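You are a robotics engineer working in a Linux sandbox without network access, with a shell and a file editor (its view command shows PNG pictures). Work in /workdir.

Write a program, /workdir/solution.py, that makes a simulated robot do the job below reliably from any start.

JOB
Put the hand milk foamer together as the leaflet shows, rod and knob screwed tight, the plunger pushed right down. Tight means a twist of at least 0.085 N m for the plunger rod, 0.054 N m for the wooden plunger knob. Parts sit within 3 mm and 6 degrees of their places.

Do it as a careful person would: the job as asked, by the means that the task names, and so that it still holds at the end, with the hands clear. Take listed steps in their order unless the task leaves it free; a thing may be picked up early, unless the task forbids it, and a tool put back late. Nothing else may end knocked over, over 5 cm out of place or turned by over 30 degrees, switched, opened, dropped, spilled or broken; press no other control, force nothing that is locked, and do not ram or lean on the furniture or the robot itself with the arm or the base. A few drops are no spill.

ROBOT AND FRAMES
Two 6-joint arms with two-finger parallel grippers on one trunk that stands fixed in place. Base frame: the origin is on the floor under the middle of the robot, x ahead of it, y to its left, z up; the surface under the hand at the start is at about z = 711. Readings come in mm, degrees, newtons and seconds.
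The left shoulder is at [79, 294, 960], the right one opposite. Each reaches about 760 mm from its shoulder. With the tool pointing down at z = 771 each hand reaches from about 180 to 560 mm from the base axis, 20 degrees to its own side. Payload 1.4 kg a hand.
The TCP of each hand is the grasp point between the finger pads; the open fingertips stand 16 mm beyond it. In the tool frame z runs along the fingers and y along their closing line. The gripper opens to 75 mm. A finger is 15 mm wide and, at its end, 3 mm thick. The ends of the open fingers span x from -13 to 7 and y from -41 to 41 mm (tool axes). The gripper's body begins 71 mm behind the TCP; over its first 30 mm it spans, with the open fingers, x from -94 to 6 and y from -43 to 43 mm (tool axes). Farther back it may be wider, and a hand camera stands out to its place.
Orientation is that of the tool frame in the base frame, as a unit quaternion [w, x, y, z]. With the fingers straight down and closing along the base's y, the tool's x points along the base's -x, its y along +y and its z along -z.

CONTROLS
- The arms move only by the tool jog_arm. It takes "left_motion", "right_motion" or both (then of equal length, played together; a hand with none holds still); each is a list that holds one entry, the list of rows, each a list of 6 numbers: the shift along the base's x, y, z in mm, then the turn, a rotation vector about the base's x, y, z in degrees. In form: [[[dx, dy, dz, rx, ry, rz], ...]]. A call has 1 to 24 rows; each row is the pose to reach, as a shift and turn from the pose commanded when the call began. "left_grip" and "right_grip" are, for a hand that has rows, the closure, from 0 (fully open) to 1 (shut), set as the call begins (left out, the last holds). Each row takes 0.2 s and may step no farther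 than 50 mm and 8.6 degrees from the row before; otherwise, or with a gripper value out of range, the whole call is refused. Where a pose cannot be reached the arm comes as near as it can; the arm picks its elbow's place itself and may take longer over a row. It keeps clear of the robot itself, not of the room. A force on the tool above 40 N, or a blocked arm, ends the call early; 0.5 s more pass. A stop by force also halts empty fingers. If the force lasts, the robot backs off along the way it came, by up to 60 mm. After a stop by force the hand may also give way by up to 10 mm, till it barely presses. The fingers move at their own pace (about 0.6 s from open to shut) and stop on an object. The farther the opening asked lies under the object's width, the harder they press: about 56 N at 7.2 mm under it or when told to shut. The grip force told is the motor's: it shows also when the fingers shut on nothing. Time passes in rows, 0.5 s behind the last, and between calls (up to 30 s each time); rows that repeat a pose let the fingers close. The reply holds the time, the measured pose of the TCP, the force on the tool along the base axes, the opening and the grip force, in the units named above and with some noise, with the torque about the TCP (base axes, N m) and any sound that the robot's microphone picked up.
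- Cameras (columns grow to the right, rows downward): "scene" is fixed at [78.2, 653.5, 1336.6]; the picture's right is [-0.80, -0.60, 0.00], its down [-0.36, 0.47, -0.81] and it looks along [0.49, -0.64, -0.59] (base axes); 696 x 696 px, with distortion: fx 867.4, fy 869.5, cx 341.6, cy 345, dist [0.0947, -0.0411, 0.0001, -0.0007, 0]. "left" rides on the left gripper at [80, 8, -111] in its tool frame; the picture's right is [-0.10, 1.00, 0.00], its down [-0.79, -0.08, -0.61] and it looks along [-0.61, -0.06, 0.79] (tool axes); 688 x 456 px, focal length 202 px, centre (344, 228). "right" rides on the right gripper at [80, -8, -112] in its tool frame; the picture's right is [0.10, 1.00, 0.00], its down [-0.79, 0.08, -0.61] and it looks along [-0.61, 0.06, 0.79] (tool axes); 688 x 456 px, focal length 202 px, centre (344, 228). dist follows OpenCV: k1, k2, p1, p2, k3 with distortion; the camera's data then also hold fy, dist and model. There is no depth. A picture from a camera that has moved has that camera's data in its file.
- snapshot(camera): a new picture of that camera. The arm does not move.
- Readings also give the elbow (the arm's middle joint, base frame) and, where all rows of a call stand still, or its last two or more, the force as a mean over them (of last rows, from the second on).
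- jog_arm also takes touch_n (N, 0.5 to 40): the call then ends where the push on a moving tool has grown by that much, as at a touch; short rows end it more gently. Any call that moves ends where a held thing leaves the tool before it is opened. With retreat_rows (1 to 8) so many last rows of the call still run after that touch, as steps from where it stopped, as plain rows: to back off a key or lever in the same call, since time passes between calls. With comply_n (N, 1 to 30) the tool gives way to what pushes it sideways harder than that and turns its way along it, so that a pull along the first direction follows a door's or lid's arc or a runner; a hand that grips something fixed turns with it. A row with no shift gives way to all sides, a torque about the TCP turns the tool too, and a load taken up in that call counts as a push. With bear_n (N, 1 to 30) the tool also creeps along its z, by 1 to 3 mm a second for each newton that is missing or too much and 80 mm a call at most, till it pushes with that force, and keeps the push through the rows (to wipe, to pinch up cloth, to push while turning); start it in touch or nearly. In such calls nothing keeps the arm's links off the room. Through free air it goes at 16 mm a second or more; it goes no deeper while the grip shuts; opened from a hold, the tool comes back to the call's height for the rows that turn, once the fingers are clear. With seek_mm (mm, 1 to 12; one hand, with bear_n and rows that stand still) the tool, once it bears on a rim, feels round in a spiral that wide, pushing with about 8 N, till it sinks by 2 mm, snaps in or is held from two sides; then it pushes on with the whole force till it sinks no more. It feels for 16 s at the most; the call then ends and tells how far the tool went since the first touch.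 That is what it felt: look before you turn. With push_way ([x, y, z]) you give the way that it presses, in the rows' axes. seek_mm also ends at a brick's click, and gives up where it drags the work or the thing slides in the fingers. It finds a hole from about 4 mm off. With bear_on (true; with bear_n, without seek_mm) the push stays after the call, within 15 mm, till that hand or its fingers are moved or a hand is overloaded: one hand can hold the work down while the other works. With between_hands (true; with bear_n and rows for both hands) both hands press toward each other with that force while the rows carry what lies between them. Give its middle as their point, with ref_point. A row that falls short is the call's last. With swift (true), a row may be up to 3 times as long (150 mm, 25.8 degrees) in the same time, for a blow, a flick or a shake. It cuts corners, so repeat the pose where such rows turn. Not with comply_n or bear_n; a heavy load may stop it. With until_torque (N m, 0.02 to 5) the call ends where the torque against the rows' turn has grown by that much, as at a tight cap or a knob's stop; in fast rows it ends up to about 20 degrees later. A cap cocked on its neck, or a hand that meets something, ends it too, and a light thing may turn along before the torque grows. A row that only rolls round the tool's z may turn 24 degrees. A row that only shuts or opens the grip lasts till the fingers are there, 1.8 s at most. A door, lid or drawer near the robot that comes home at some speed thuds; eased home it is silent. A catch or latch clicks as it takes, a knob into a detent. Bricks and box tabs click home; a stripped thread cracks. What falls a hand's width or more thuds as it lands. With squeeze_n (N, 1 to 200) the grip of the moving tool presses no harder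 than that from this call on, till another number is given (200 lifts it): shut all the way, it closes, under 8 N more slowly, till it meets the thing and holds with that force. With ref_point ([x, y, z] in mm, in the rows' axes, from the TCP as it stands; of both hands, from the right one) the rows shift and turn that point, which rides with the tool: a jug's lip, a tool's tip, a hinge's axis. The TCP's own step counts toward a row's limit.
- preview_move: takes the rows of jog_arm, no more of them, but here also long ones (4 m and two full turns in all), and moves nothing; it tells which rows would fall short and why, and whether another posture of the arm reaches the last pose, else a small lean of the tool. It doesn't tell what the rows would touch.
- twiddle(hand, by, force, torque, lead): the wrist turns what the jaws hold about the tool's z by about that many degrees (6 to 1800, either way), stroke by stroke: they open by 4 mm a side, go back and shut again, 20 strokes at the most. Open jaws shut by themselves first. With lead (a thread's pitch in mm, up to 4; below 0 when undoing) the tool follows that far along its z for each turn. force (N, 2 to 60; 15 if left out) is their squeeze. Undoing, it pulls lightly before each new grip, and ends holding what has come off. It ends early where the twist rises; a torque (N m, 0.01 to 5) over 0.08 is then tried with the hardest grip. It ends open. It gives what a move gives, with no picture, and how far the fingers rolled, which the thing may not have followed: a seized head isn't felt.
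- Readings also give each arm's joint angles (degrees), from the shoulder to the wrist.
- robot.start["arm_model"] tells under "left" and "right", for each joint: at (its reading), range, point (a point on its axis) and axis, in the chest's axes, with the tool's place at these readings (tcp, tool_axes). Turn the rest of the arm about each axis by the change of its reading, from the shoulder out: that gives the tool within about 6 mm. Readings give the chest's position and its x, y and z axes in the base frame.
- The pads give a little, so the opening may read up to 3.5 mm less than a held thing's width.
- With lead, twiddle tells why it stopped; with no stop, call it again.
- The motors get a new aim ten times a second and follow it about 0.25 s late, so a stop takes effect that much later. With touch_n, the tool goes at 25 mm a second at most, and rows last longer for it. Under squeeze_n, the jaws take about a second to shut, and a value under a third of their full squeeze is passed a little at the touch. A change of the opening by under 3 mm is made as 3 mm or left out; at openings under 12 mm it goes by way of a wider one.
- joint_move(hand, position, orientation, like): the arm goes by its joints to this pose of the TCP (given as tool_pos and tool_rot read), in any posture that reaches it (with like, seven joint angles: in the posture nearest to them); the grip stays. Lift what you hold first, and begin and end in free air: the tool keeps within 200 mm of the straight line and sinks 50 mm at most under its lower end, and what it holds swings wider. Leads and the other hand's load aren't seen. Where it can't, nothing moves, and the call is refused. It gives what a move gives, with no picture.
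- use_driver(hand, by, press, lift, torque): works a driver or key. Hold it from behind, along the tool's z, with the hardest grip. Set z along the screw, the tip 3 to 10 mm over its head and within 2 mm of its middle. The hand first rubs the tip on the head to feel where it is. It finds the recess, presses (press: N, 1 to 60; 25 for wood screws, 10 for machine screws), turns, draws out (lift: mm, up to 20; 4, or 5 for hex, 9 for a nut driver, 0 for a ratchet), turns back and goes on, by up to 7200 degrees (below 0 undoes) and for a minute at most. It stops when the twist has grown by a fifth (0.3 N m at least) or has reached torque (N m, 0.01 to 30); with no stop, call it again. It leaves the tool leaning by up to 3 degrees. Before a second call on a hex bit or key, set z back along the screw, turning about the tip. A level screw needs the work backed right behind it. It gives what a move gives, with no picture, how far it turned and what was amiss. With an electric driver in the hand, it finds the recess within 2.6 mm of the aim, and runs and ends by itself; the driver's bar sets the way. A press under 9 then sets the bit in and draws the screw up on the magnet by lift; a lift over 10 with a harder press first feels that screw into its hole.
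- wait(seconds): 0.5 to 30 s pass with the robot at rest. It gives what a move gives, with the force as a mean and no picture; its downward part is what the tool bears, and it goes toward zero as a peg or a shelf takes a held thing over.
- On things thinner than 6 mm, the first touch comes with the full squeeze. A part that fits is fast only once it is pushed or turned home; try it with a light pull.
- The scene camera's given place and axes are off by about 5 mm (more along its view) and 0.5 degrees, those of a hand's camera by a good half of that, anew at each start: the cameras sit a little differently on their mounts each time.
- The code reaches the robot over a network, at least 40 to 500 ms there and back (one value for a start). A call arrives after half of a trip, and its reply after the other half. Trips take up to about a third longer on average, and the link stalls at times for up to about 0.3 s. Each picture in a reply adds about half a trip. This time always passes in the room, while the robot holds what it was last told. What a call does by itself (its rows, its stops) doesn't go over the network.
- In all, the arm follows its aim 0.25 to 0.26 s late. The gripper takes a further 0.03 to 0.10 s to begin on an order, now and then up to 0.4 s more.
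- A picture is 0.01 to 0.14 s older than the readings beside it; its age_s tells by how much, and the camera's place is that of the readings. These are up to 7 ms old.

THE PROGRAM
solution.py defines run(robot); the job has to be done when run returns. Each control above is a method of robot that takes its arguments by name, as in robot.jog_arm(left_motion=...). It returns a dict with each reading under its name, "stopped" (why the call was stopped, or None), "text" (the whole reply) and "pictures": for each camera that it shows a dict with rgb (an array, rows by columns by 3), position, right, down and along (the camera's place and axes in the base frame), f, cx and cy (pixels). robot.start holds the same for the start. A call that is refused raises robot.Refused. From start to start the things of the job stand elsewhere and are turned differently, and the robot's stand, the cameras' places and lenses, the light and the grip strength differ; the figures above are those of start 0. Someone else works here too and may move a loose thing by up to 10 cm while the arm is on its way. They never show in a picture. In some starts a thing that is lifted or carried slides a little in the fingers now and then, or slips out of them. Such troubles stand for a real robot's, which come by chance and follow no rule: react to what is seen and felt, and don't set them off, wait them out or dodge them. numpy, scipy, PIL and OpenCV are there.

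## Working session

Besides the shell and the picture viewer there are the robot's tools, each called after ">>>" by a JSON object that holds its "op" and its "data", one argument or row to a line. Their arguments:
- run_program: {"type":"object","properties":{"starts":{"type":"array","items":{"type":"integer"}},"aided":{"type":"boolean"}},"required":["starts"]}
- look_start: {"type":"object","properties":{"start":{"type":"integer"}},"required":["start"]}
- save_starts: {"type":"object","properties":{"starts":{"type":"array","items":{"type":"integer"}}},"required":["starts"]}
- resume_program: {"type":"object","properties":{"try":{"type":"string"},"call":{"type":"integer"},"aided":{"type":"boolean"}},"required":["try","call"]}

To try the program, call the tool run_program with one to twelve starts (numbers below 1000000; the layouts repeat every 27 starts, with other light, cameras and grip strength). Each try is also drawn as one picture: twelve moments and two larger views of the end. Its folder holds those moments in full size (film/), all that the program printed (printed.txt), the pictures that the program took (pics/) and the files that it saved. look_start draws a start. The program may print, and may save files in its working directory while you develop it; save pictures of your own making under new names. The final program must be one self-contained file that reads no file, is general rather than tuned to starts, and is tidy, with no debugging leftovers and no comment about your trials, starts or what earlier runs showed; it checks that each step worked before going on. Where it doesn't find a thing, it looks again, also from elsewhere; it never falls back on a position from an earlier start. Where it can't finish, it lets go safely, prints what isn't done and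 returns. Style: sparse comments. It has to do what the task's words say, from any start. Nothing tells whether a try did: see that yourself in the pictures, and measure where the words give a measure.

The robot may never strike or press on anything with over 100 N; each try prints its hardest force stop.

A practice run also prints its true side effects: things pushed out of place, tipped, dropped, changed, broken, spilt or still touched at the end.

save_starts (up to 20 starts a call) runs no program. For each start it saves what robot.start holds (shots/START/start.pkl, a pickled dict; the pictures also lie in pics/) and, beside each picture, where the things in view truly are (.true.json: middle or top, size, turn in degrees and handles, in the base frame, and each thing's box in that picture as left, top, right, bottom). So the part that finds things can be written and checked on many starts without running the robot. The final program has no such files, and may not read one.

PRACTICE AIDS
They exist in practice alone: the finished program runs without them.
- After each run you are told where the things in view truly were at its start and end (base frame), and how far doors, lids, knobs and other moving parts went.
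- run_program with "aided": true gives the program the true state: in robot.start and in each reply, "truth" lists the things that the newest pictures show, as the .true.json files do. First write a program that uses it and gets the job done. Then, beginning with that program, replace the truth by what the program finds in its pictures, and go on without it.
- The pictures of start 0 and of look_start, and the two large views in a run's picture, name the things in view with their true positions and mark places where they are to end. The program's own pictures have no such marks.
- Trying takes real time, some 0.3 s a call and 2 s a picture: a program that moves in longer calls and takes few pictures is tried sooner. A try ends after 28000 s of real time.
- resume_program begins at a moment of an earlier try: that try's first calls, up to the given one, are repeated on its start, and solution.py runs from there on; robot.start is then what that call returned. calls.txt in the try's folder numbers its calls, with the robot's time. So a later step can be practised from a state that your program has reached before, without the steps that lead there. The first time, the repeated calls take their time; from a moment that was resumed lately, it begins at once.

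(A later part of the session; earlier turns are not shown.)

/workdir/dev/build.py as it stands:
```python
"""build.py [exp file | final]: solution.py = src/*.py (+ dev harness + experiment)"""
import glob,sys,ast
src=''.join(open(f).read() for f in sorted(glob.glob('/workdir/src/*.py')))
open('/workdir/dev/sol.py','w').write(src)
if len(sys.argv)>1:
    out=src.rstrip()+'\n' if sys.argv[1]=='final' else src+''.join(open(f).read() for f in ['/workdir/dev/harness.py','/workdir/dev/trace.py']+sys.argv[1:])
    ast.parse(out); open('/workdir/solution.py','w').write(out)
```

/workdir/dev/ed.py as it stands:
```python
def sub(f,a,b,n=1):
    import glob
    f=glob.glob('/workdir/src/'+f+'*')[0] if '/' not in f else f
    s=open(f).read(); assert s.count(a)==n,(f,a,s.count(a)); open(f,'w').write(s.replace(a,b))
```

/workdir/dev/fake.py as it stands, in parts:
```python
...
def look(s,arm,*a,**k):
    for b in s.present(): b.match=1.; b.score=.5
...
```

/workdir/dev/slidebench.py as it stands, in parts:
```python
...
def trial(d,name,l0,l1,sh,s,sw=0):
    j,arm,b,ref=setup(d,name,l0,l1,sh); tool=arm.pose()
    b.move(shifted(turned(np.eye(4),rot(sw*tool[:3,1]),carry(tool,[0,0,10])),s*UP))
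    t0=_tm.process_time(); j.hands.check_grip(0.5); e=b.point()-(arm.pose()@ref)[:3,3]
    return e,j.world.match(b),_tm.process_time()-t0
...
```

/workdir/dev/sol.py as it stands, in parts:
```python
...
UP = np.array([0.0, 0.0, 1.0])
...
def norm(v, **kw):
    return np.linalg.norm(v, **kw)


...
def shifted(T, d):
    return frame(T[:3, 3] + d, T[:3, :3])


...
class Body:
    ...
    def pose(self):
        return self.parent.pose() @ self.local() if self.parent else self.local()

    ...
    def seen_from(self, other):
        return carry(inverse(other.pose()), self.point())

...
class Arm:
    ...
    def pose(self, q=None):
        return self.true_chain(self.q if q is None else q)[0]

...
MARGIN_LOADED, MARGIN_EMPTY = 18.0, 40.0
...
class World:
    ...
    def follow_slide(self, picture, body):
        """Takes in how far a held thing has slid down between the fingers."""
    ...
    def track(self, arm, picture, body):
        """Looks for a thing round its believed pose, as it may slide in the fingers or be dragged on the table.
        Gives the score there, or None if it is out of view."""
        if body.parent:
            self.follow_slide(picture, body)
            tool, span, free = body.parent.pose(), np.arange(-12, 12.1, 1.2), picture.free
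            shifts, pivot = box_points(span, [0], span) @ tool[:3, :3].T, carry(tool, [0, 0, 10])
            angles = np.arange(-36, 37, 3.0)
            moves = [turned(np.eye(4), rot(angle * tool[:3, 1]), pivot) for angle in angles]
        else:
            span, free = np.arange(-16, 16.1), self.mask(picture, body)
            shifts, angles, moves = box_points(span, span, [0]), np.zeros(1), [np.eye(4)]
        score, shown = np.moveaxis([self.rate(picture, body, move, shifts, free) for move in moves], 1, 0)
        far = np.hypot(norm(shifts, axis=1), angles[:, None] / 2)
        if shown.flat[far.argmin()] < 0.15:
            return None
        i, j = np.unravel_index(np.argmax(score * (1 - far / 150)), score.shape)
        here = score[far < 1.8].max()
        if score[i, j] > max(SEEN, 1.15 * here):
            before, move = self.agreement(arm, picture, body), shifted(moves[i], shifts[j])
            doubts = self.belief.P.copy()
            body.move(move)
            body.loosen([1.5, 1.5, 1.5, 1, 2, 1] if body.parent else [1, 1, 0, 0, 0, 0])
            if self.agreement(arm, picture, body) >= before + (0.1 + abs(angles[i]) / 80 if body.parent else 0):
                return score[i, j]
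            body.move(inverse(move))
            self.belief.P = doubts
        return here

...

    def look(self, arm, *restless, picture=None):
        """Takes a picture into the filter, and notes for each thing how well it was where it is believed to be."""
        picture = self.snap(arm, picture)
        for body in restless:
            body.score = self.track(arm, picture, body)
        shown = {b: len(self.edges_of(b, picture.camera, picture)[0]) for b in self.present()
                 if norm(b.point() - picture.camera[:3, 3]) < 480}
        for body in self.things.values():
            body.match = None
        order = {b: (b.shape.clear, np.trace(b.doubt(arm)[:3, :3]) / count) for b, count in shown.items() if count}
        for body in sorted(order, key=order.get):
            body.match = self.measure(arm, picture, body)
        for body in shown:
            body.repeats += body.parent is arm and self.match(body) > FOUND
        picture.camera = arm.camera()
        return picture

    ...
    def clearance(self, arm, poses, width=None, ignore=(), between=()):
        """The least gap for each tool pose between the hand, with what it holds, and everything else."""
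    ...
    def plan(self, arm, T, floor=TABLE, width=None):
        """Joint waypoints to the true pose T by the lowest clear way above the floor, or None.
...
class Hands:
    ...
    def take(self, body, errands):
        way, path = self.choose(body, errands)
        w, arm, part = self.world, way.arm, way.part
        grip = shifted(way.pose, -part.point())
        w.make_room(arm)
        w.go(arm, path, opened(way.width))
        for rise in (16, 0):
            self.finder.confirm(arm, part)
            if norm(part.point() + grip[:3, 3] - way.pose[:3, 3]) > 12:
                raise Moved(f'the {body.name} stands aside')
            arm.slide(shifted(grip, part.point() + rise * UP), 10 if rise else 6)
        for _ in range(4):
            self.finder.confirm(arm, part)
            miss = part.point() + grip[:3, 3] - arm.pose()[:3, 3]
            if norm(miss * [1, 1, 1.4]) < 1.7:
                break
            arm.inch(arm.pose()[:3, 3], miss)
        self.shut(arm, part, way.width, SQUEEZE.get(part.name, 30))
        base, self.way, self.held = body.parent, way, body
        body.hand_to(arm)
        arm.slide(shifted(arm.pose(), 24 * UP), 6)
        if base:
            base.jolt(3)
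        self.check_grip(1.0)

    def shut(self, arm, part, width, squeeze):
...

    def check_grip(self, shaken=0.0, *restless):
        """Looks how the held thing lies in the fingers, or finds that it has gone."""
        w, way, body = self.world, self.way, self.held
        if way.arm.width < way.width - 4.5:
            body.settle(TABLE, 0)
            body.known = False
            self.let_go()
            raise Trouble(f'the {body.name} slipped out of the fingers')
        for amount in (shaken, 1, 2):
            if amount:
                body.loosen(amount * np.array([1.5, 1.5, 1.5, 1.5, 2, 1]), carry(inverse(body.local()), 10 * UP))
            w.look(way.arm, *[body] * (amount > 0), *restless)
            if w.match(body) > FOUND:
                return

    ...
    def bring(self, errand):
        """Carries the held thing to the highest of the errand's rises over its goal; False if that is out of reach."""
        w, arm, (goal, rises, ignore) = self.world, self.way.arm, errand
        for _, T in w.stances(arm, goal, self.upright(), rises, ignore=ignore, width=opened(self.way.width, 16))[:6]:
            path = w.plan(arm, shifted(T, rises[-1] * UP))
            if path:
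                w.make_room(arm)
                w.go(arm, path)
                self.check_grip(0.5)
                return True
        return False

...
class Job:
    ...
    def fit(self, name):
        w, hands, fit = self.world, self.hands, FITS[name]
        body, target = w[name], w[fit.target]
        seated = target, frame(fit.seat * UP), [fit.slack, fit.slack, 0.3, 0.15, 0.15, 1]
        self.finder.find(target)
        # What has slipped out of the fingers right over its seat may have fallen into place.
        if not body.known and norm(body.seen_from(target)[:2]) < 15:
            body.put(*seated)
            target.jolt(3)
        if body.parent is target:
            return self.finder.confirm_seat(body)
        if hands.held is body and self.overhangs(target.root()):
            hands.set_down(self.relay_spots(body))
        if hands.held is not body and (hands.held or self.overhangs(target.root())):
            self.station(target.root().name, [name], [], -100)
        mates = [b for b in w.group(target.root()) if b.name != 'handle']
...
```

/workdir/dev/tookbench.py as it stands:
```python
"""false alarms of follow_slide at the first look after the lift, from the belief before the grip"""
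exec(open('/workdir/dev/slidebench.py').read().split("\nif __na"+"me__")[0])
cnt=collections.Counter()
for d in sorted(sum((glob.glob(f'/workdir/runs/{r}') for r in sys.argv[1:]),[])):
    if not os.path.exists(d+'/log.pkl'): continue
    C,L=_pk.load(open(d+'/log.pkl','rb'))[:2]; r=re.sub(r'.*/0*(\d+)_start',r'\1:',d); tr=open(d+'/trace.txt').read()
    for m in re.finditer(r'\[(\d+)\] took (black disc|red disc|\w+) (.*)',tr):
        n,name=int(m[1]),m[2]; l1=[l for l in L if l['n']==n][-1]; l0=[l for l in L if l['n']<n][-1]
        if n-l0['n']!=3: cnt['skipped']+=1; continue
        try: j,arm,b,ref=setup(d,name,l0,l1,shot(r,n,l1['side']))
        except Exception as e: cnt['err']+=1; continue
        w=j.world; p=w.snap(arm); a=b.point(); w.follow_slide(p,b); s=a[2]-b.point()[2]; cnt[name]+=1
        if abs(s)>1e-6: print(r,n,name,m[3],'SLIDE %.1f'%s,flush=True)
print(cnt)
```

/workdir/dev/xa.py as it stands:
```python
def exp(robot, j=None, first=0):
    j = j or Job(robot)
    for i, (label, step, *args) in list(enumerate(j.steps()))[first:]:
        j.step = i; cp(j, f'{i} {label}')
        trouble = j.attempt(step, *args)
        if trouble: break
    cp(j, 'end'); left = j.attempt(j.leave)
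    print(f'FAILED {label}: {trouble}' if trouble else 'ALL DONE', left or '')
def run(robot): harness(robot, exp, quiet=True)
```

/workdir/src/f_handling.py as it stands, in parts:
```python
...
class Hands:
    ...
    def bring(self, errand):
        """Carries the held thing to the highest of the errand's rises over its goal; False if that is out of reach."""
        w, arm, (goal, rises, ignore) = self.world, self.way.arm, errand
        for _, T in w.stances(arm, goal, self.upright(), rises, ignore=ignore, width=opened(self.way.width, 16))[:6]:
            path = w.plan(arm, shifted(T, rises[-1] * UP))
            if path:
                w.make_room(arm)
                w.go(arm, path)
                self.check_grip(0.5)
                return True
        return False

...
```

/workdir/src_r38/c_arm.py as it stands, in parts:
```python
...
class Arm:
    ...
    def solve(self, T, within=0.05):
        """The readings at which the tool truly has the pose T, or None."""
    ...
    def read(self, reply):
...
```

```bash
cd /workdir && cat > /tmp/e.py <<'EOF'
exec(open('dev/ed.py').read())
sub('f_', '''        """Carries the held thing to the highest of the errand's rises over its goal; False if that is out of reach."""
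''', '''        """Carries the held thing over the errand's goal, with room for it to slide; False if that is out of reach."""
''')
sub('f_', '''            path = w.plan(arm, shifted(T, rises[-1] * UP))
''', '''            higher = shifted(T, (rises[-1] + 16) * UP)
            roomy = arm.solve(higher, 1) is not None and w.clearance(arm, higher)[0] > MARGIN_LOADED
            path = roomy and w.plan(arm, higher) or w.plan(arm, shifted(T, rises[-1] * UP))
''')
sub('g_', '''        # What has slipped out of the fingers right over its seat may have fallen into place.
        if not body.known and norm(body.seen_from(target)[:2]) < 15:
''', '''        # What has left the fingers right over its seat may have fallen into place.
        if body.parent is None and norm(body.seen_from(target)[:2]) < 15:
''')
EOF
python3 /tmp/e.py; cat dev/fakeall.sh; grep -n -A14 "def hover" src/f_handling.py; sed -n 156,258p src/c_arm.py
```

```text
cd /workdir; (python3 dev/fake.py 0,1,2,3,4,5,6,7,8,9,10,11,12,13 > /tmp/f1.txt 2>&1 &  python3 dev/fake.py 14,15,16,17,18,19,20,21,22,23,24,25,26 > /tmp/f2.txt 2>&1; wait); cat /tmp/f1.txt /tmp/f2.txt
173:    def hover(self, target, height, within, aside=0.0):
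174-        arm, body = self.way.arm, self.held
175-        for count in range(7):
176-            miss = target.point(height) + aside - body.point()
177-            lean = rotvec(swing(body.pose()[:3, 2], target.pose()[:3, 2]))
178-            if norm(miss[:2]) < within and abs(miss[2]) < 1 and norm(lean) < 1.5:
179-                return
180-            if (norm(miss) > 5 or norm(lean) > 2.5) and count < 3:
181-                arm.slide(shifted(self.over(target, height + 2), aside), 4)
182-                self.check_grip()
183-            else:
184-                arm.inch(body.point(), miss * min(1, 5 / norm(miss)), lean)
185-
186-    def watch(self, target, dragged, play=None):
187-        """Looks at the held thing after it has touched its target. Gives where its foot is on the target."""
    def send(self, aims, width=None, **options):
        """Commands a list of joint aims, one a row, in as many calls as it takes."""
        if width is not None:
            options[self.side + '_grip'] = float(np.clip(1 - width / FULL_WIDTH, 0, 1))
        poses, last = [], self.aim
        for q in aims:
            T = self.nominal(q)
            shift, turn = T[:3, 3] - last[:3, 3], rotvec(T[:3, :3] @ last[:3, :3].T)
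            count = int(max(norm(shift) / 45, norm(turn) / 8.2) / (3 if options.get('swift') else 1)) + 1
            poses += [frame(last[:3, 3] + shift * k / count, rot(turn * k / count) @ last[:3, :3])
                      for k in range(1, count + 1)]
            last = T
        while poses:
            size = 24
            while any(norm(rotvec(T[:3, :3] @ self.aim[:3, :3].T)) > 170 for T in poses[:size]):
                size -= 1
            part, poses = poses[:size], poses[size:]
            rows = [[*map(float, T[:3, 3] - self.aim[:3, 3]), *map(float, rotvec(T[:3, :3] @ self.aim[:3, :3].T))]
                    for T in part]
            reply = self.robot.jog_arm(**{self.side + '_motion': [rows]}, **options)
            self.read(reply)
            self.aim = part[-1]
            if reply['stopped']:
                self.aim = self.nominal(self.q)
                return reply
        return reply

    def leading(self, way):
        """How far each joint's aim has to lie ahead for it to move that way (-1 to 1) against its friction."""
        return self.lead.mean(0) + way * (self.lead[1] - self.lead[0]) / 2

    def pressing(self, q, force):
        """How far the aims have to lie from the posture q for the tool to press straight down with that force."""
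        if not force:
            return 0.0
        T, points, axes = self.true_chain(q)
        return -force * np.cross(axes, T[:3, 3] - points)[:, 2] / 1000 / STIFFNESS

    def follow(self, waypoints, step=30.0, turn=6.0, press=0.0, rest=True, **options):
        """Moves through joint waypoints and comes to rest."""
        path = [self.q]
        for q in waypoints:
            a, b = self.nominal(path[-1]), self.nominal(q)
            count = int(max(norm(b[:3, 3] - a[:3, 3]) / step, np.abs(q - path[-1]).max() / turn,
                            np.abs(self.bend(q) - self.bend(path[-1])).max() / 0.5)) + 1
            path += list(np.linspace(path[-1], q, count + 1)[1:])
        aims, way = [], np.zeros(6)
        for a, b in zip(path, path[1:]):
            way = np.clip(way + 25 * (b - a), -1, 1)
            aims.append(b + self.leading(way) + self.pressing(b, press))
        eased = aims[-1] + self.leading(0.3 * way) - self.leading(way)
        return self.send(aims + ([aims[-1]] * 3 + [eased] if rest else []), **options)

    def lean(self, before, after, **options):
        """Changes the force with which the tool presses down, where it stands."""
        forces = np.linspace(before, after, 2 + int(abs(after - before) / 4))[1:]
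        return self.send([self.q + self.leading(0) + self.pressing(self.q, f) for f in forces], **options)

    def nudge(self, change, learn=True, **options):
        """Moves the joints by a little, and learns their friction from where they stop."""
        start, way = self.q, np.sign(change) * (np.abs(change) > 0.02)
        aims = [start + change * t + self.leading(way * (1 if t else 0.8)) for t in (0, 0.4, 0.8, 1, 1, 1)]
        reply = self.send(aims + [start + change + self.leading(0.3 * way)], **options)
        for j in np.flatnonzero(way * learn):
            self.lead[int(way[j] > 0), j] += 0.35 * np.clip((start + change - self.q)[j], -0.3, 0.3)
        return reply

    def inch(self, at, shift, turn=(0, 0, 0), **options):
        """Shifts a point by a few millimetres, with the joints that do so most finely."""
        weight = np.array([1, 1, 0.5, 0.2, 0.2, 0])
        A, wanted = self.rates(at) * weight[:, None], np.r_[shift, turn] * weight
        change = np.linalg.solve(A.T @ A + np.diag(COARSENESS ** 2), A.T @ wanted)
        change[[0, 2]] *= np.abs(change[[0, 2]]) > 0.2
        free, fixed = [1, 3, 4, 5], A[:, [0, 2]] @ change[[0, 2]]
        A = A[:, free]
        change[free] = np.linalg.solve(A.T @ A + np.diag(COARSENESS[free] ** 2), A.T @ (wanted - fixed))
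        return self.nudge(change, **options)

    def rates(self, at):
        """The shift of a point and the turn for one degree of each joint, as columns."""
        _, points, axes = self.true_chain(self.q)
        return np.c_[RAD * np.cross(axes, at - points), axes].T

    def line(self, T, start=None, step=10.0):
        """Joint waypoints along the straight line to the true pose T, or None. It may begin just out of reach."""
        A = self.pose() if start is None else start
        shift, turn = T[:3, 3] - A[:3, 3], rotvec(T[:3, :3] @ A[:3, :3].T)
        count = int(max(norm(shift) / step, norm(turn) / 8)) + 1
        path = [self.solve(frame(A[:3, 3] + shift * k / count, rot(turn * k / count) @ A[:3, :3]))
                for k in range(1, count + 1)]
        while len(path) > max(1, count - 2) and path[0] is None:
            del path[0]
        return None if any(q is None for q in path) else path

    def slide(self, T, step=10.0, **options):
        path = self.line(T, step=max(step, 4))
        if path is None:
            raise Trouble(f'the {self.side} arm cannot reach')
        return self.follow(path, step + 0.5, **options)

    def grip(self, width, **options):
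        q = self.joints(self.aim)
        return self.send([q], width, **options)
```

```bash
cd /workdir && diff -r src src_r38 | grep -c '^[<>]' ; grep -n "roomy\|has left the fingers" src/*.py; cat > /tmp/e.py <<'EOF'
exec(open('dev/ed.py').read())
sub('d_', '''        if body.parent:
            self.follow_slide(picture, body)
            tool, span, free = body.parent.pose()''', '''        if body.parent:
            tool, span, free = body.parent.pose()''')
sub('d_', '''    def look(self, arm, *restless, picture=None):
''', '''    def look(self, arm, *restless, picture=None, carried=False):
''')
sub('d_', '''        for body in restless:
            body.score = self.track(arm, picture, body)
''', '''        for body in restless:
            if carried:
                self.follow_slide(picture, body)
            body.score = self.track(arm, picture, body)
''')
sub('f_', '''    def check_grip(self, shaken=0.0, *restless):
''', '''    def check_grip(self, shaken=0.0, *restless, carried=False):
''')
sub('f_', '''            w.look(way.arm, *[body] * (amount > 0), *restless)
''', '''            w.look(way.arm, *[body] * (amount > 0), *restless, carried=carried)
''')
sub('f_', '''        self.check_grip(1.0)
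''', '''        self.check_grip(1.0, carried=True)
''')
sub('f_', '''                self.check_grip(0.5)
                return True
''', '''                self.check_grip(0.5, carried=True)
                return True
''')
EOF
python3 /tmp/e.py; sed -i 's/j.hands.check_grip(0.5); e=/j.hands.check_grip(0.5,carried=True); e=/' dev/slidebench.py; grep -n "look\|track\|check_grip" dev/harness.py dev/fake.py | cut -c1-220
```

```text
38
src/f_handling.py:134:            roomy = arm.solve(higher, 1) is not None and w.clearance(arm, higher)[0] > MARGIN_LOADED
src/f_handling.py:135:            path = roomy and w.plan(arm, higher) or w.plan(arm, shifted(T, rises[-1] * UP))
src/g_job.py:120:        # What has left the fingers right over its seat may have fallen into place.
dev/harness.py:40:_look, _pic = World.look, Arm.picture
dev/harness.py:45:def _logged_look(s, arm, *restless, picture=None):
dev/harness.py:46:    picture = _look(s, arm, *restless, picture=picture)
dev/harness.py:51:World.look, Arm.picture = _logged_look, _picture
dev/fake.py:37:def look(s,arm,*a,**k):
dev/fake.py:39:World.look=look; World.snap=lambda *a,**k:None; World.compare=lambda *a:(0,1); World.calibrate=lambda *a:0
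```

```bash
cd /workdir && sed -i 's/def _logged_look(s, arm, \*restless, picture=None):/def _logged_look(s, arm, *restless, **k):/; s/picture = _look(s, arm, \*restless, picture=picture)/picture = _look(s, arm, *restless, **k)/' dev/harness.py && sed -n 36,75p dev/harness.py | cut -c1-260; timeout 560 bash dev/fakeall.sh | cut -c1-200 | tail -60
```

```text
        def persistent_load(s, k): return robot if k == 'robot' else None if k == 'none' else globals()[k[6:]] if k.startswith('class') else SHAPES[k[6:]]
    return U(open(name, 'rb')).load()
def checkpoint(w, tag=''):
    save_state(w, f'cp{w.robot.n}.pkl'); print(f'== checkpoint {w.robot.n} {tag} t={w.robot.t}')
_look, _pic = World.look, Arm.picture
def _picture(s, shot=None):
    if shot is None: p = _pic(s)
    else: p = Picture(shot); p.mask_hand(s.mount, s.width)
    p.n = s.robot.n if shot is None else 0; p.q = s.q.copy(); return p
def _logged_look(s, arm, *restless, **k):
    picture = _look(s, arm, *restless, **k)
    seen = {b.name: b.match for b in s.present() if b.match is not None}
    LOOKS.append(dict(n=picture.n, side=arm.side, q=arm.q.copy(), lag=arm.lag, cam=arm.camera(), mount=arm.mount, width=arm.width, seen=seen, poses={b.name: b.pose() for b in s.present()}, held=[b.name for b in s.present() if b.rides_on(arm)], score={b.name: b
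    return picture
LOOKS, SAVE_LOOKS, VERBOSE = [], False, False
World.look, Arm.picture = _logged_look, _picture
TRUE = {'holder': 'copper beaker holder', 'beaker': 'foamer beaker', 'plate': 'plunger foot plate', 'black disc': 'black mesh disc', 'red disc': 'red mesh disc', 'spacer': 'blue spacer', 'rod': 'plunger rod', 'stand': 'rod stand', 'lid': 'copper foamer lid', '
def true_pose(truth, name):
    t = truth.get(TRUE['holder' if name == 'handle' else name])
    if t is None: return None
    R = rot([0, 0, t['yaw']]); p = np.array([*t['centre'][:2], t['foot_top_z'][0]], float)
    if name in ('holder', 'handle'): p += R[:, 0] * (-17.5 + (HANDLE_OUT if name == 'handle' else 0))
    return frame(p, R)
def init_from_truth(w, truth):
    for name in TRUE:
        T = true_pose(truth, name)
        if T is not None: w[name].put(None, T, [.6, .6, .1 if T[2, 3] < 712 else .5, .1, .1, 2])
    w['handle'].put(w['holder'], frame([HANDLE_OUT, 0, 0]), [1, .1, 1, 0, 0, 0])
    init_fixtures(w, truth)
def init_fixtures(w, truth):
    t = truth.get('disc rest') or dict(centre=(np.array(truth['black mesh disc']['centre']) + truth['red mesh disc']['centre']) / 2, yaw=truth['red mesh disc']['yaw']); w.fixtures['rest'] = Block([-75, -25, 0], [75, 25, 12]), frame([*t['centre'][:2], TABLE], r
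    if 'bamboo plant' in truth:
        t = truth['bamboo plant']; w.fixtures['plant'] = Lathe((0, 0), (56, 0), (56, 90), (30, 90), (30, 250), (75, 250), (75, 380), (100, 380), (100, 620), (0, 620)), frame([*t['centre'][:2], TABLE])
        x, y = t['centre'][:2]; w.fixtures['leaflet'] = Block([0, -210, 0], [30, 210, 300]), frame([x + 28, y + 275, TABLE], rot([0, 20, 0]))
def tr(w, *names):
    return ' | '.join(f"{n} {w.robot.truth[TRUE[n]]['centre'][:2]} y{w.robot.truth[TRUE[n]]['yaw']:.0f} z{w.robot.truth[TRUE[n]]['foot_top_z']} t{w.robot.truth[TRUE[n]].get('tilt')}" for n in names)
def harness(robot, f, n=0, quiet=False):
    tap = Tap(robot, n); t0 = _tm.time(); out = _sys.stdout
    if quiet: _sys.stdout = open('trace.txt', 'w', buffering=1)
    try: f(tap)
0 holH:L30/32 >(469,182) bea:L15/34 bla:L0/30 spa:L0/35 red:L15/28 rod:L45/29 ~l210p0 ~l110p20 pla:L30/32 lid:L15/34 kno:L45/29 ~l210p0 [3925.    0. 2877. 2048.] [28s]
1 holH:R45/32 >(479,-397) bea:L30/32 >(468,-27) bea:R15/34 pla:R30/26 >(464,-270) bla:R30/21 spa:R30/30 red:R0/24 rod:R45/29 ~r210p0 ~r60p20 pla:R30/32 lid:L15/34 >(468,13) lid:R15/34 kno:R15/34 ~r210
2 holH:R30/32 >(437,-373) bea:L15/33 >(418,2) bea:R15/34 pla:R15/30 >(414,-258) bla:R0/29 spa:R0/33 red:R0/30 rod:R45/27 ~r210p0 ~r60p20 pla:R30/32 lid:R45/29 kno:R15/34 ~r210p0 [4651.    0. 2564.  79
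3 bea:L15/34 bla:R45/23 spa:L0/32 red:L30/26 rod:L30/32 ~l210p0 ~l40p20 pla:L30/32 lid:L15/33 kno:L30/32 ~l180p15 [2735.    0. 1711.  788.] [19s]
4 holH:R45/32 >(479,-391) bea:L45/29 >(596,-3) bea:R45/28 pla:R30/29 >(464,-258) bla:R15/24 spa:L15/33 >(458,0) spa:R15/33 red:R0/27 rod:R45/28 ~r210p0 ~r60p20 pla:R30/32 lid:R45/29 kno:R15/31 ~r210p0
5 holH:R45/32 >(437,-359) bea:L30/32 >(546,34) bea:R45/29 bla:L0/29 spa:L15/34 red:L30/26 rod:L45/29 ~l210p0 ~l60p20 pla:R45/29 lid:L0/37 >(418,141) lid:R30/32 kno:R15/34 ~r210p0 [4615.    0. 3033.  7
6 holH:L45/29 >(471,-91) bea:L30/32 bla:L0/28 spa:L0/35 red:L30/26 rod:L45/29 ~l210p0 ~l50p20 pla:L45/29 lid:L45/29 kno:R30/30 ~r180p15 [3904.    0. 2284.  746.] [23s]
7 hol:L45/18 >(471,-229) bea:L45/29 >(572,-3) bea:R45/28 bla:L0/30 spa:L30/32 red:L30/26 rod:L45/25 ~l210p0 ~l50p20 pla:R45/25 lid:L30/29 >(580,1) lid:R45/29 kno:R15/33 ~r210p0 [4262.    0. 2152.  734
8 holH:L15/36 >(435,230) bea:L15/34 pla:L0/31 >(372,136) bla:L0/30 spa:L0/34 red:L15/27 rod:L30/32 ~l210p0 ~l50p20 pla:L30/32 lid:L45/28 kno:L30/32 ~l210p0 [2826.    0. 1490.  734.] [31s]
9 holH:R45/32 >(421,-425) bea:L30/32 >(418,4) bea:R15/33 pla:R30/32 >(422,-274) bla:R0/31 spa:R30/32 red:R0/30 rod:R45/24 ~r210p0 ~r50p20 pla:R30/32 lid:R45/24 kno:R0/28 ~r210p0 [5417.    0. 3697.  75
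10 holH:R45/31 >(387,-341) bea:L30/32 >(520,52) bea:R30/30 pla:R15/32 >(452,-424) bla:R0/29 spa:R30/31 red:R0/31 rod:R30/30 EDGE-24 ~r210p0 ~r40p20 pla:R15/32 lid:R45/28 kno:R15/34 ~r210p0 [6971.  291
11 holH:L15/36 >(479,256) bea:L45/29 pla:L30/31 >(464,366) bla:L0/28 spa:L0/37 red:L30/26 rod:L45/29 ~l210p0 ~l60p20 pla:L30/32 lid:L15/34 kno:L45/29 ~l210p0 [4662.    0. 3132. 2177.] [26s]
12 holH:L15/37 >(371,308) bea:L15/33 bla:L0/31 spa:L0/35 red:L15/29 rod:L30/32 ~l210p0 ~l70p20 pla:L15/33 lid:L0/32 kno:L30/31 ~l210p0 [3167.    0. 1874.  711.] [28s]
13 holH:R45/32 >(429,-337) bea:L30/32 >(458,2) bea:R15/33 pla:R45/28 >(414,-426) bla:R0/30 EDGE5 spa:R0/36 EDGE5 red:R0/29 rod:R30/32 ~r210p0 ~r40p20 pla:R15/32 lid:R45/29 kno:R0/31 ~r210p0 [6429.  14
14 holH:R30/33 >(437,-421) bea:R45/29 pla:R15/33 >(414,-282) bla:R0/29 spa:L15/34 >(408,0) spa:R0/36 red:R0/29 rod:R30/31 ~r210p0 ~r60p20 pla:R30/32 lid:R45/29 kno:R15/34 ~r210p0 [5125.    0. 2781.  7
15 holH:R45/31 >(429,-383) bea:L30/32 >(418,-1) bea:R15/34 bla:L30/26 spa:L0/35 red:R15/24 rod:L45/29 ~l210p0 ~l50p20 pla:R30/32 lid:R45/25 kno:R45/28 ~r210p0 [4665.    0. 3127.  766.] [24s]
16 holH:L30/35 >(379,30) bea:L15/33 pla:R15/17 >(380,-382) bla:R30/26 spa:R45/27 red:R0/30 rod:R30/30 ~r210p0 ~r210p20 pla:R30/32 lid:L15/34 kno:R15/34 ~l210p0 [5110.    0. 3359. 1890.] [36s]
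17 holH:R45/30 >(421,-427) bea:R45/21 pla:R0/35 >(414,-288) bla:R0/30 spa:R30/32 red:R0/30 rod:R30/29 ~r210p0 ~r50p20 pla:R30/32 lid:R30/32 kno:R0/30 ~r210p0 [4697.    0. 3235.  752.] [29s]
18 holH:R15/36 >(379,98) bea:L15/34 bla:R0/30 spa:R0/22 red:R0/30 rod:R15/33 ~r210p0 ~r30p20 pla:L30/32 lid:L0/29 kno:R30/32 ~l210p0 [3340.    0. 2119.  949.] [35s]
19 holH:L45/30 >(421,258) bea:L30/32 bla:L30/26 EDGE0 spa:L30/32 EDGE0 red:R30/26 rod:R30/32 ~l210p0 ~l30p20 pla:L15/32 lid:L0/31 kno:L45/29 ~l210p0 [3516.   48. 1895.  753.] [27s]
20 holH:R45/29 >(437,-347) bea:L15/33 >(529,118) bea:R45/28 pla:R0/32 >(414,-250) bla:R0/29 spa:R30/32 red:R0/29 rod:R30/32 ~r210p0 ~r60p20 pla:R30/32 lid:R45/29 kno:R15/32 ~r210p0 [4848.    0. 3212. 
21 holH:R30/34 >(387,-423) bea:R45/28 bla:R0/30 spa:L0/35 red:R0/29 rod:R45/28 ~l210p0 ~l50p20 pla:R15/32 lid:R30/32 kno:R15/33 ~r210p0 [4327.    0. 3242.  756.] [29s]
22 holH:R45/32 >(387,-427) bea:R45/22 pla:R0/35 >(364,-270) bla:R0/31 spa:R0/29 red:R0/31 rod:R30/31 ~r210p0 ~r60p20 pla:R15/32 lid:R30/32 kno:R30/28 ~r210p0 [4853.    0. 3484.  763.] [36s]
23 holH:R45/27 >(437,-309) bea:L30/32 >(418,-131) bea:R0/35 bla:L0/31 spa:L15/34 red:L15/28 rod:L30/32 ~l210p0 ~l60p20 pla:R45/29 lid:L0/37 >(418,173) lid:R30/30 kno:R15/34 ~r210p0 [4829.    0. 3337. 
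24 holH:R45/27 >(429,-391) bea:L15/34 >(418,-39) bea:R15/34 pla:R15/34 >(414,-252) bla:R15/28 spa:L45/28 red:R0/30 rod:R30/32 ~r210p0 ~r70p20 pla:R30/32 lid:R45/29 kno:R15/34 ~r210p0 [4956.    0. 2414
25 holH:R45/31 >(479,-321) bea:L45/29 >(468,96) bea:R30/32 pla:R45/29 >(472,-428) bla:R30/26 spa:R45/26 red:R15/28 rod:R45/29 EDGE-93 ~r210p0 ~NONE pla:R30/32 lid:L0/36 >(468,137) lid:R45/29 kno:R15/3
26 holH:R45/12 >(479,-329) bea:L30/32 >(468,46) bea:R30/31 pla:R45/25 >(464,-244) bla:R0/21 spa:R45/28 red:R0/29 rod:R45/27 ~r210p0 ~r60p20 pla:R30/32 lid:L0/36 >(468,87) lid:R30/32 kno:R15/31 ~r210p0
```

```bash
cd /workdir && grep -c . /tmp/f1.txt /tmp/f2.txt; grep -i -E "fail|setback|trouble" /tmp/f1.txt /tmp/f2.txt | cut -c1-200; mv src src_new && cp -r src_r38 src && python3 dev/fake.py 10,13,19,25 | cut -c1-220; rm -r src && mv src_new src; python3 dev/build.py; grep -n carried src/*.py | wc -l
```

```text
/tmp/f1.txt:14
/tmp/f2.txt:13
10 holH:R45/31 >(387,-341) bea:L30/32 >(520,52) bea:R30/30 pla:R15/32 >(452,-424) bla:R0/29 spa:R30/31 red:R0/31 rod:R30/30 EDGE-24 ~r210p0 ~r40p20 pla:R15/32 lid:R45/28 kno:R15/34 ~r210p0 [6852.  291. 5057. 3049.] [51s]
13 holH:R45/32 >(429,-337) bea:L30/32 >(458,2) bea:R15/33 pla:R45/28 >(414,-426) bla:R0/30 EDGE5 spa:R0/36 EDGE5 red:R0/29 rod:R30/32 ~r210p0 ~r40p20 pla:R15/32 lid:R45/29 kno:R0/31 ~r210p0 [6351.  144. 4707. 3284.] [44s
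19 holH:L45/30 >(421,258) bea:L30/32 bla:L30/26 EDGE0 spa:L30/32 EDGE0 red:R30/26 rod:R30/32 ~l210p0 ~l30p20 pla:L15/32 lid:L0/31 kno:L45/29 ~l210p0 [3407.   48. 1491.  663.] [26s]
25 holH:R45/31 >(479,-321) bea:L45/29 >(468,96) bea:R30/32 pla:R45/29 >(472,-428) bla:R30/26 spa:R45/26 red:R15/28 rod:R45/29 EDGE-93 ~r210p0 ~NONE pla:R30/32 lid:L0/36 >(468,137) lid:R45/29 kno:R15/32 ~r210p0 [6963.  52
6
```

```bash
cd /workdir && cp -r src src_r39 && python3 dev/build.py dev/xa.py && tail -3 solution.py
```

```text
    cp(j, 'end'); left = j.attempt(j.leave)
    print(f'FAILED {label}: {trouble}' if trouble else 'ALL DONE', left or '')
def run(robot): harness(robot, exp, quiet=True)
```

>>> {"op": "run_program", "data": {
  "starts": [195,6,3,123],
  "aided": true
}}

```text
start 195: the program ran to its end; ended at 1497 s after 897 calls; force stops 0; side effects: none; picture: runs/039_start195/film.png
truly, at the start (base frame, mm): copper beaker holder middle [602.0, 150.0, 758.0], turned -3.0 degrees; foamer beaker middle [617.0, 248.0, 768.0], turned 63.0 degrees; plunger foot plate middle [493.0, 240.0, 729.0], turned -19.0 degrees; black mesh disc middle [494.0, 83.0, 735.0], turned -91.0 degrees; blue spacer middle [507.0, 176.0, 716.0], turned -126.0 degrees; red mesh disc middle [492.0, -9.0, 735.0], turned -91.0 degrees; copper foamer lid middle [479.0, 364.0, 724.0], turned 165.0 degrees; plunger rod middle [604.0, 65.0, 783.0], turned -110.0 degrees; wooden plunger knob middle [497.0, -192.0, 723.0], turned -112.0 degrees; disc rest middle [493.0, 37.0, 726.0], turned -91.0 degrees; pebble middle [624.0, -69.0, 798.0], turned -61.0 degrees; pebble middle [624.0, -92.0, 798.0], turned 42.0 degrees; pebble middle [638.0, -50.0, 797.0], turned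 -4.0 degrees; pebble middle [638.0, -110.0, 797.0], turned -70.0 degrees; bamboo plant middle [680.0, -87.0, 1018.0], turned -80.0 degrees; rod stand middle [604.0, 65.0, 722.0], turned -110.0 degrees
truly, at the end (base frame, mm): copper beaker holder middle [530.0, 294.0, 758.0], turned -59.0 degrees; foamer beaker middle [522.0, 309.0, 774.0], turned 63.0 degrees; black mesh disc middle [521.0, 309.0, 732.0], turned -28.0 degrees; red mesh disc middle [521.0, 309.0, 747.0], turned 93.0 degrees; copper foamer lid middle [522.0, 309.0, 836.0], turned -170.0 degrees; plunger rod middle [522.0, 309.0, 816.0], turned -48.0 degrees; wooden plunger knob middle [522.0, 309.0, 887.0], turned -20.0 degrees
ALL DONE
real 1963 sim 1496.6 calls 897

start 6: the program ran to its end; ended at 393 s after 144 calls; force stops 0; side effects: none; picture: runs/039_start6/film.png
truly, at the start (base frame, mm): copper beaker holder middle [602.0, 150.0, 758.0], turned -3.0 degrees; foamer beaker middle [617.0, 248.0, 768.0], turned 63.0 degrees; plunger foot plate middle [493.0, 240.0, 729.0], turned -19.0 degrees; black mesh disc middle [494.0, 83.0, 735.0], turned -91.0 degrees; blue spacer middle [507.0, 176.0, 716.0], turned -126.0 degrees; red mesh disc middle [492.0, -9.0, 735.0], turned -91.0 degrees; copper foamer lid middle [479.0, 364.0, 724.0], turned 165.0 degrees; plunger rod middle [604.0, 65.0, 783.0], turned -110.0 degrees; wooden plunger knob middle [497.0, -192.0, 723.0], turned -112.0 degrees; disc rest middle [493.0, 37.0, 726.0], turned -91.0 degrees; rod stand middle [604.0, 65.0, 722.0], turned -110.0 degrees; pebble middle [638.0, -50.0, 797.0], turned -4.0 degrees; pebble middle [624.0, -69.0, 798.0], turned -61.0 degrees; pebble middle [660.0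, -43.0, 798.0], turned -12.0 degrees; pebble middle [638.0, -110.0, 797.0], turned -70.0 degrees
truly, at the end (base frame, mm): copper beaker holder middle [546.0, 176.0, 758.0], turned -13.0 degrees; foamer beaker middle [617.0, 248.0, 768.0], turned 63.0 degrees; plunger foot plate middle [493.0, 240.0, 729.0], turned -19.0 degrees; black mesh disc middle [494.0, 83.0, 735.0], turned -91.0 degrees; blue spacer middle [490.0, 174.0, 716.0], turned -121.0 degrees; red mesh disc middle [492.0, -9.0, 735.0], turned -91.0 degrees; copper foamer lid middle [479.0, 364.0, 724.0], turned 165.0 degrees; plunger rod middle [604.0, 65.0, 783.0], turned -110.0 degrees; wooden plunger knob middle [497.0, -192.0, 723.0], turned -112.0 degrees
FAILED setting out the holder: the holder cannot be seen standing on the table
real 321 sim 392.7 calls 144

start 3: the program ran to its end; ended at 1089 s after 668 calls; force stops 0; side effects: none; picture: runs/039_start3/film.png
truly, at the start (base frame, mm): copper beaker holder middle [519.0, 171.0, 758.0], turned 2.0 degrees; foamer beaker middle [549.0, 261.0, 768.0], turned -101.0 degrees; plunger foot plate middle [416.0, 205.0, 729.0], turned 17.0 degrees; black mesh disc middle [430.0, 84.0, 735.0], turned -91.0 degrees; blue spacer middle [518.0, 339.0, 716.0], turned -106.0 degrees; red mesh disc middle [429.0, -8.0, 735.0], turned -91.0 degrees; copper foamer lid middle [453.0, 300.0, 724.0], turned -82.0 degrees; plunger rod middle [553.0, 60.0, 783.0], turned -56.0 degrees; wooden plunger knob middle [440.0, -135.0, 723.0], turned -33.0 degrees; disc rest middle [429.0, 38.0, 726.0], turned -91.0 degrees; rod stand middle [553.0, 60.0, 722.0], turned -56.0 degrees; pebble middle [588.0, -110.0, 797.0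], turned -70.0 degrees; pebble middle [588.0, -50.0, 797.0], turned -4.0 degrees; pebble middle [574.0, -92.0, 798.0], turned 42.0 degrees; pebble middle [574.0, -68.0, 798.0], turned -61.0 degrees
truly, at the end (base frame, mm): copper beaker holder middle [517.0, 171.0, 758.0], turned 1.0 degrees; foamer beaker middle [500.0, 170.0, 773.0], turned -120.0 degrees; black mesh disc middle [500.0, 169.0, 732.0], turned -7.0 degrees; red mesh disc middle [501.0, 169.0, 747.0], turned 113.0 degrees; copper foamer lid middle [501.0, 170.0, 836.0], turned -103.0 degrees; plunger rod middle [500.0, 170.0, 816.0], turned 74.0 degrees; wooden plunger knob middle [500.0, 170.0, 887.0], turned 67.0 degrees; pebble middle [588.0, -110.0, 797.0], turned -70.0 degrees; pebble middle [574.0, -92.0, 798.0], turned 42.0 degrees; disc rest middle [429.0, 38.0, 726.0], turned -90.0 degrees; pebble middle [610.0, -117.0, 797.0], turned -75.0 degrees
ALL DONE
real 1551 sim 1088.8 calls 668

start 123: the program ran to its end; ended at 1207 s after 681 calls; force stops 0; side effects: none; picture: runs/039_start123/film.png
truly, at the start (base frame, mm): copper beaker holder middle [540.0, 30.0, 758.0], turned 81.0 degrees; foamer beaker middle [569.0, 203.0, 768.0], turned -88.0 degrees; plunger foot plate middle [434.0, 83.0, 729.0], turned -28.0 degrees; black mesh disc middle [459.0, -95.0, 735.0], turned -87.0 degrees; blue spacer middle [509.0, 185.0, 716.0], turned -141.0 degrees; red mesh disc middle [464.0, -187.0, 735.0], turned -87.0 degrees; copper foamer lid middle [424.0, 256.0, 724.0], turned -140.0 degrees; plunger rod middle [565.0, -62.0, 783.0], turned -90.0 degrees; wooden plunger knob middle [436.0, -291.0, 723.0], turned 68.0 degrees; disc rest middle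 [462.0, -141.0, 726.0], turned -87.0 degrees; pebble middle [588.0, -150.0, 797.0], turned -4.0 degrees; bamboo plant middle [630.0, -187.0, 1018.0], turned -80.0 degrees; pebble middle [588.0, -210.0, 797.0], turned -70.0 degrees; pebble middle [610.0, -143.0, 798.0], turned -12.0 degrees; rod stand middle [565.0, -62.0, 722.0], turned -90.0 degrees; pebble middle [610.0, -218.0, 797.0], turned -75.0 degrees
truly, at the end (base frame, mm): copper beaker holder middle [431.0, -374.0, 758.0], turned 49.0 degrees; foamer beaker middle [419.0, -386.0, 774.0], turned -149.0 degrees; black mesh disc middle [418.0, -386.0, 732.0], turned 20.0 degrees; red mesh disc middle [419.0, -385.0, 747.0], turned 6.0 degrees; copper foamer lid middle [419.0, -386.0, 836.0], turned 150.0 degrees; plunger rod middle [419.0, -385.0, 816.0], turned -39.0 degrees; wooden plunger knob middle [419.0, -385.0, 887.0], turned 136.0 degrees; disc rest middle [462.0, -141.0, 726.0], turned -87.0 degrees; bamboo plant middle [630.0, -187.0, 1018.0], turned -80.0 degrees; pebble middle [588.0, -150.0, 797.0], turned -4.0 degrees; pebble middle [632.0, -210.0, 798.0], turned -47.0 degrees; pebble middle [610.0, -143.0, 798.0], turned -12.0 degrees; pebble middle [646.0, -192.0, 798.0], turned 54.0 degrees; pebble middle [632.0, -150.0, 798.0], turned -73.0 degrees; pebble middle [646.0, -169.0, 797.0], turned 15.0 degrees
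ALL DONE
real 1658 sim 1206.7 calls 681
```

```bash
cd /workdir && cat runs/039_start6/trace.txt | cut -c1-220; for s in 195 3 123; do echo == $s; grep -E "took|brought|Setback|JUMP" runs/039_start$s/trace.txt | cut -c1-150; done
```

```text
== cp 0 0 finding the parts t=0
[15] survey err 2 2 3 2 2 1 1 0 1 2 3 bounds (434,682,401)
== cp 15 1 setting out the holder t=37.8
[25] took holder han l45 w 16.9 tilt2 m82 s57 @(577,154,720)t2
  [26] STOP stopped in row 11 (left hand): the held thing left the tool; the commanded pose is now the measured one
Setback: the left hand was stopped on its way
Setback: the holder slipped out of the fingers
[42] LOCATE holder False 6 (468,183,711) s57 m82 @(529,180,685)t38
[57] LOCATE holder False 6 (468,183,711) s57 m- @(529,180,685)t38
Setback: the holder cannot be seen standing on the table
[71] LOCATE holder False 6 (468,184,711) s57 m- @(529,180,685)t38
[86] LOCATE holder False 6 (468,184,711) s57 m- @(529,180,685)t38
Setback: the holder cannot be seen standing on the table
[100] LOCATE holder False 6 (468,184,711) s57 m- @(529,180,685)t38
[115] LOCATE holder False 6 (468,184,711) s57 m- @(529,180,685)t38
Setback: the holder cannot be seen standing on the table
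[129] LOCATE holder False 6 (468,184,711) s57 m- @(529,180,685)t38
[144] LOCATE holder False 6 (468,184,711) s57 m- @(529,180,685)t38
Setback: the holder cannot be seen standing on the table
== cp 144 end t=392.7
FAILED setting out the holder: the holder cannot be seen standing on the table 
== 195
[26] took holder han l45 w 17.1 tilt2 m59 s47 @(580,155,711)t1
Setback: the left hand was stopped on its way
Setback: the holder slipped out of the fingers
[60] took holder han l45 w 17.1 tilt2 m75 s47 @(565,163,721)t2
[63] brought (515,315,742) tilt2 m78 s51 @(520,310,739)t2
[87] took beaker bea l30 w 59.5 tilt2 m75 s48 @(609,249,724)t2
[89] brought (515,313,780) tilt1 m78 s53 @(518,309,778)t1
[123] took plate pla l45 w 50.8 tilt1 m67 s30 @(495,240,736)
[125] brought (464,236,752) tilt1 m64 s25 @(465,233,751)t1
[149] took black disc bla l0 w 50.8 tilt0 m91 s57 @(494,83,754)
[151] brought (466,237,781) tilt1 m60 s59 @(467,232,779)
[167] JUMP plate (-2,4,0) 0° s36 now (461,242,711) t0 @(465,234,711)
[173] JUMP plate (2,-3,0) 0° s39 now (464,238,711) t0 @(465,234,711)
[210] JUMP plate (-1,4,0) 0° s35 now (462,241,711) t0 @(465,234,711)
[307] took spacer spa l0 w 17.1 tilt1 m84 s19 @(505,176,732)
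[309] brought (460,240,778) tilt2 m85 s29 @(462,236,778)
[367] took red disc red l30 w 50.8 tilt1 m92 s31 @(486,-7,753)t1
[370] brought (457,239,782) tilt0 m89 s58 @(458,234,782)
[397] took rod rod l45 w 5.0 tilt2 m84 s44 @(598,66,733)t1
[399] brought (457,239,779) tilt0 m92 s68 @(459,235,779)
Setback: the plate has crept to the edge of the table
[606] took plate rod l15 w 4.7 tilt1 m25 s39 @(443,235,731)t1
[608] brought (468,198,745) tilt0 m47 s42 @(470,193,745)t1
Setback: there was no room to turn the rod
[648] took plate rod l30 w 4.7 tilt1 m52 s52 @(459,195,728)t1
[650] brought (514,313,861) tilt1 m50 s49 @(516,308,859)t1
[687] took lid lid l45 w 20.8 tilt0 m76 s47 @(479,364,737)
[689] brought (519,315,922) tilt1 m57 s44 @(520,311,920)t1
[731] took knob kno l45 w 26.0 tilt0 m95 s38 @(497,-191,734)
[734] brought (522,314,922) tilt1 m100 s50 @(521,310,920)t1
== 3
[31] took beaker bea l15 w 59.4 tilt0 m79 s45 @(545,261,731)t1
[33] brought (499,173,779) tilt1 m78 s33 @(499,172,778)t1
[78] took black disc bla r45 w 50.8 tilt0 m95 s45 @(429,84,756)
[80] brought (416,205,785) tilt0 m95 s42 @(415,204,785)t1
[111] took spacer spa l30 w 16.7 tilt1 m100 s47 @(520,339,738)t1
[113] brought (414,205,784) tilt0 m100 s39 @(414,203,784)
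[142] took red disc red l30 w 50.2 tilt0 m98 s57 @(429,-9,757)
[144] brought (411,205,777) tilt2 m99 s55 @(410,204,777)t2
[171] took rod rod l30 w 4.6 tilt1 m83 s54 @(551,61,737)t1
[173] brought (405,205,780) tilt1 m85 s42 @(406,204,780)
[358] took plate rod l30 w 4.9 tilt1 m55 s46 @(410,212,730)t1
[360] brought (497,173,860) tilt1 m48 s51 @(497,173,861)t1
[404] took lid lid l15 w 20.8 tilt0 m85 s63 @(454,300,735)
[406] brought (501,173,914) tilt0 m85 s50 @(500,172,914)
[447] took knob kno l30 w 25.4 tilt0 m100 s56 @(441,-136,737)
[450] brought (504,170,920) tilt1 m100 s49 @(502,170,920)t2
== 123
[18] JUMP holder (-1,4,0) 0° s44 now (535,13,711) t0 @(537,13,711)
[27] took holder han r45 w 17.1 tilt2 m72 s51 @(529,7,720)t2
[30] brought (419,-392,740) tilt1 m47 s45 @(419,-387,739)t2
[63] took beaker bea l15 w 59.4 tilt0 m72 s32 @(564,204,727)t1
[65] brought (414,-2,745) tilt1 m69 s35 @(417,0,742)t2
[90] took beaker bea r15 w 59.4 tilt0 m66 s30 @(415,-4,728)t1
[93] brought (418,-392,781) tilt1 m52 s23 @(421,-388,776)t3
[133] took black disc bla l30 w 50.9 tilt0 m96 s50 @(458,-94,756)
[135] brought (431,78,786) tilt1 m83 s60 @(433,81,784)t1
[168] took spacer spa l0 w 16.7 tilt1 m100 s47 @(510,184,735)
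[170] brought (434,79,782) tilt1 m82 s37 @(435,83,782)t2
[190] JUMP red disc (1,-4,0) 0° s49 now (463,-194,733) t0 @(464,-187,733)
[197] took red disc red l45 w 50.6 tilt1 m86 s45 @(465,-186,756)
[199] brought (434,77,784) tilt1 m74 s45 @(434,81,783)t1
[234] took rod rod r30 w 5.0 tilt1 m69 s41 @(562,-64,738)t1
[236] brought (430,81,781) tilt0 m84 s55 @(430,84,780)
[376] JUMP plate (3,5,0) 0° s38 now (430,88,711) t0 @(432,90,711)
[430] took plate rod r30 w 4.9 tilt0 m52 s51 @(415,75,729)t1
[433] brought (417,-390,865) tilt0 m61 s51 @(418,-386,865)t1
[480] took lid lid r45 w 20.9 tilt1 m70 s45 @(423,254,726)t1
[483] brought (416,-392,920) tilt1 m50 s35 @(417,-388,919)
[522] took knob kno r45 w 25.7 tilt1 m100 s56 @(437,-291,735)
[524] brought (419,-390,921) tilt1 m43 s52 @(421,-386,919)t1
[567] JUMP holder (2,-6,0) 0° s46 now (419,-391,711) t0 @(420,-387,711)
```

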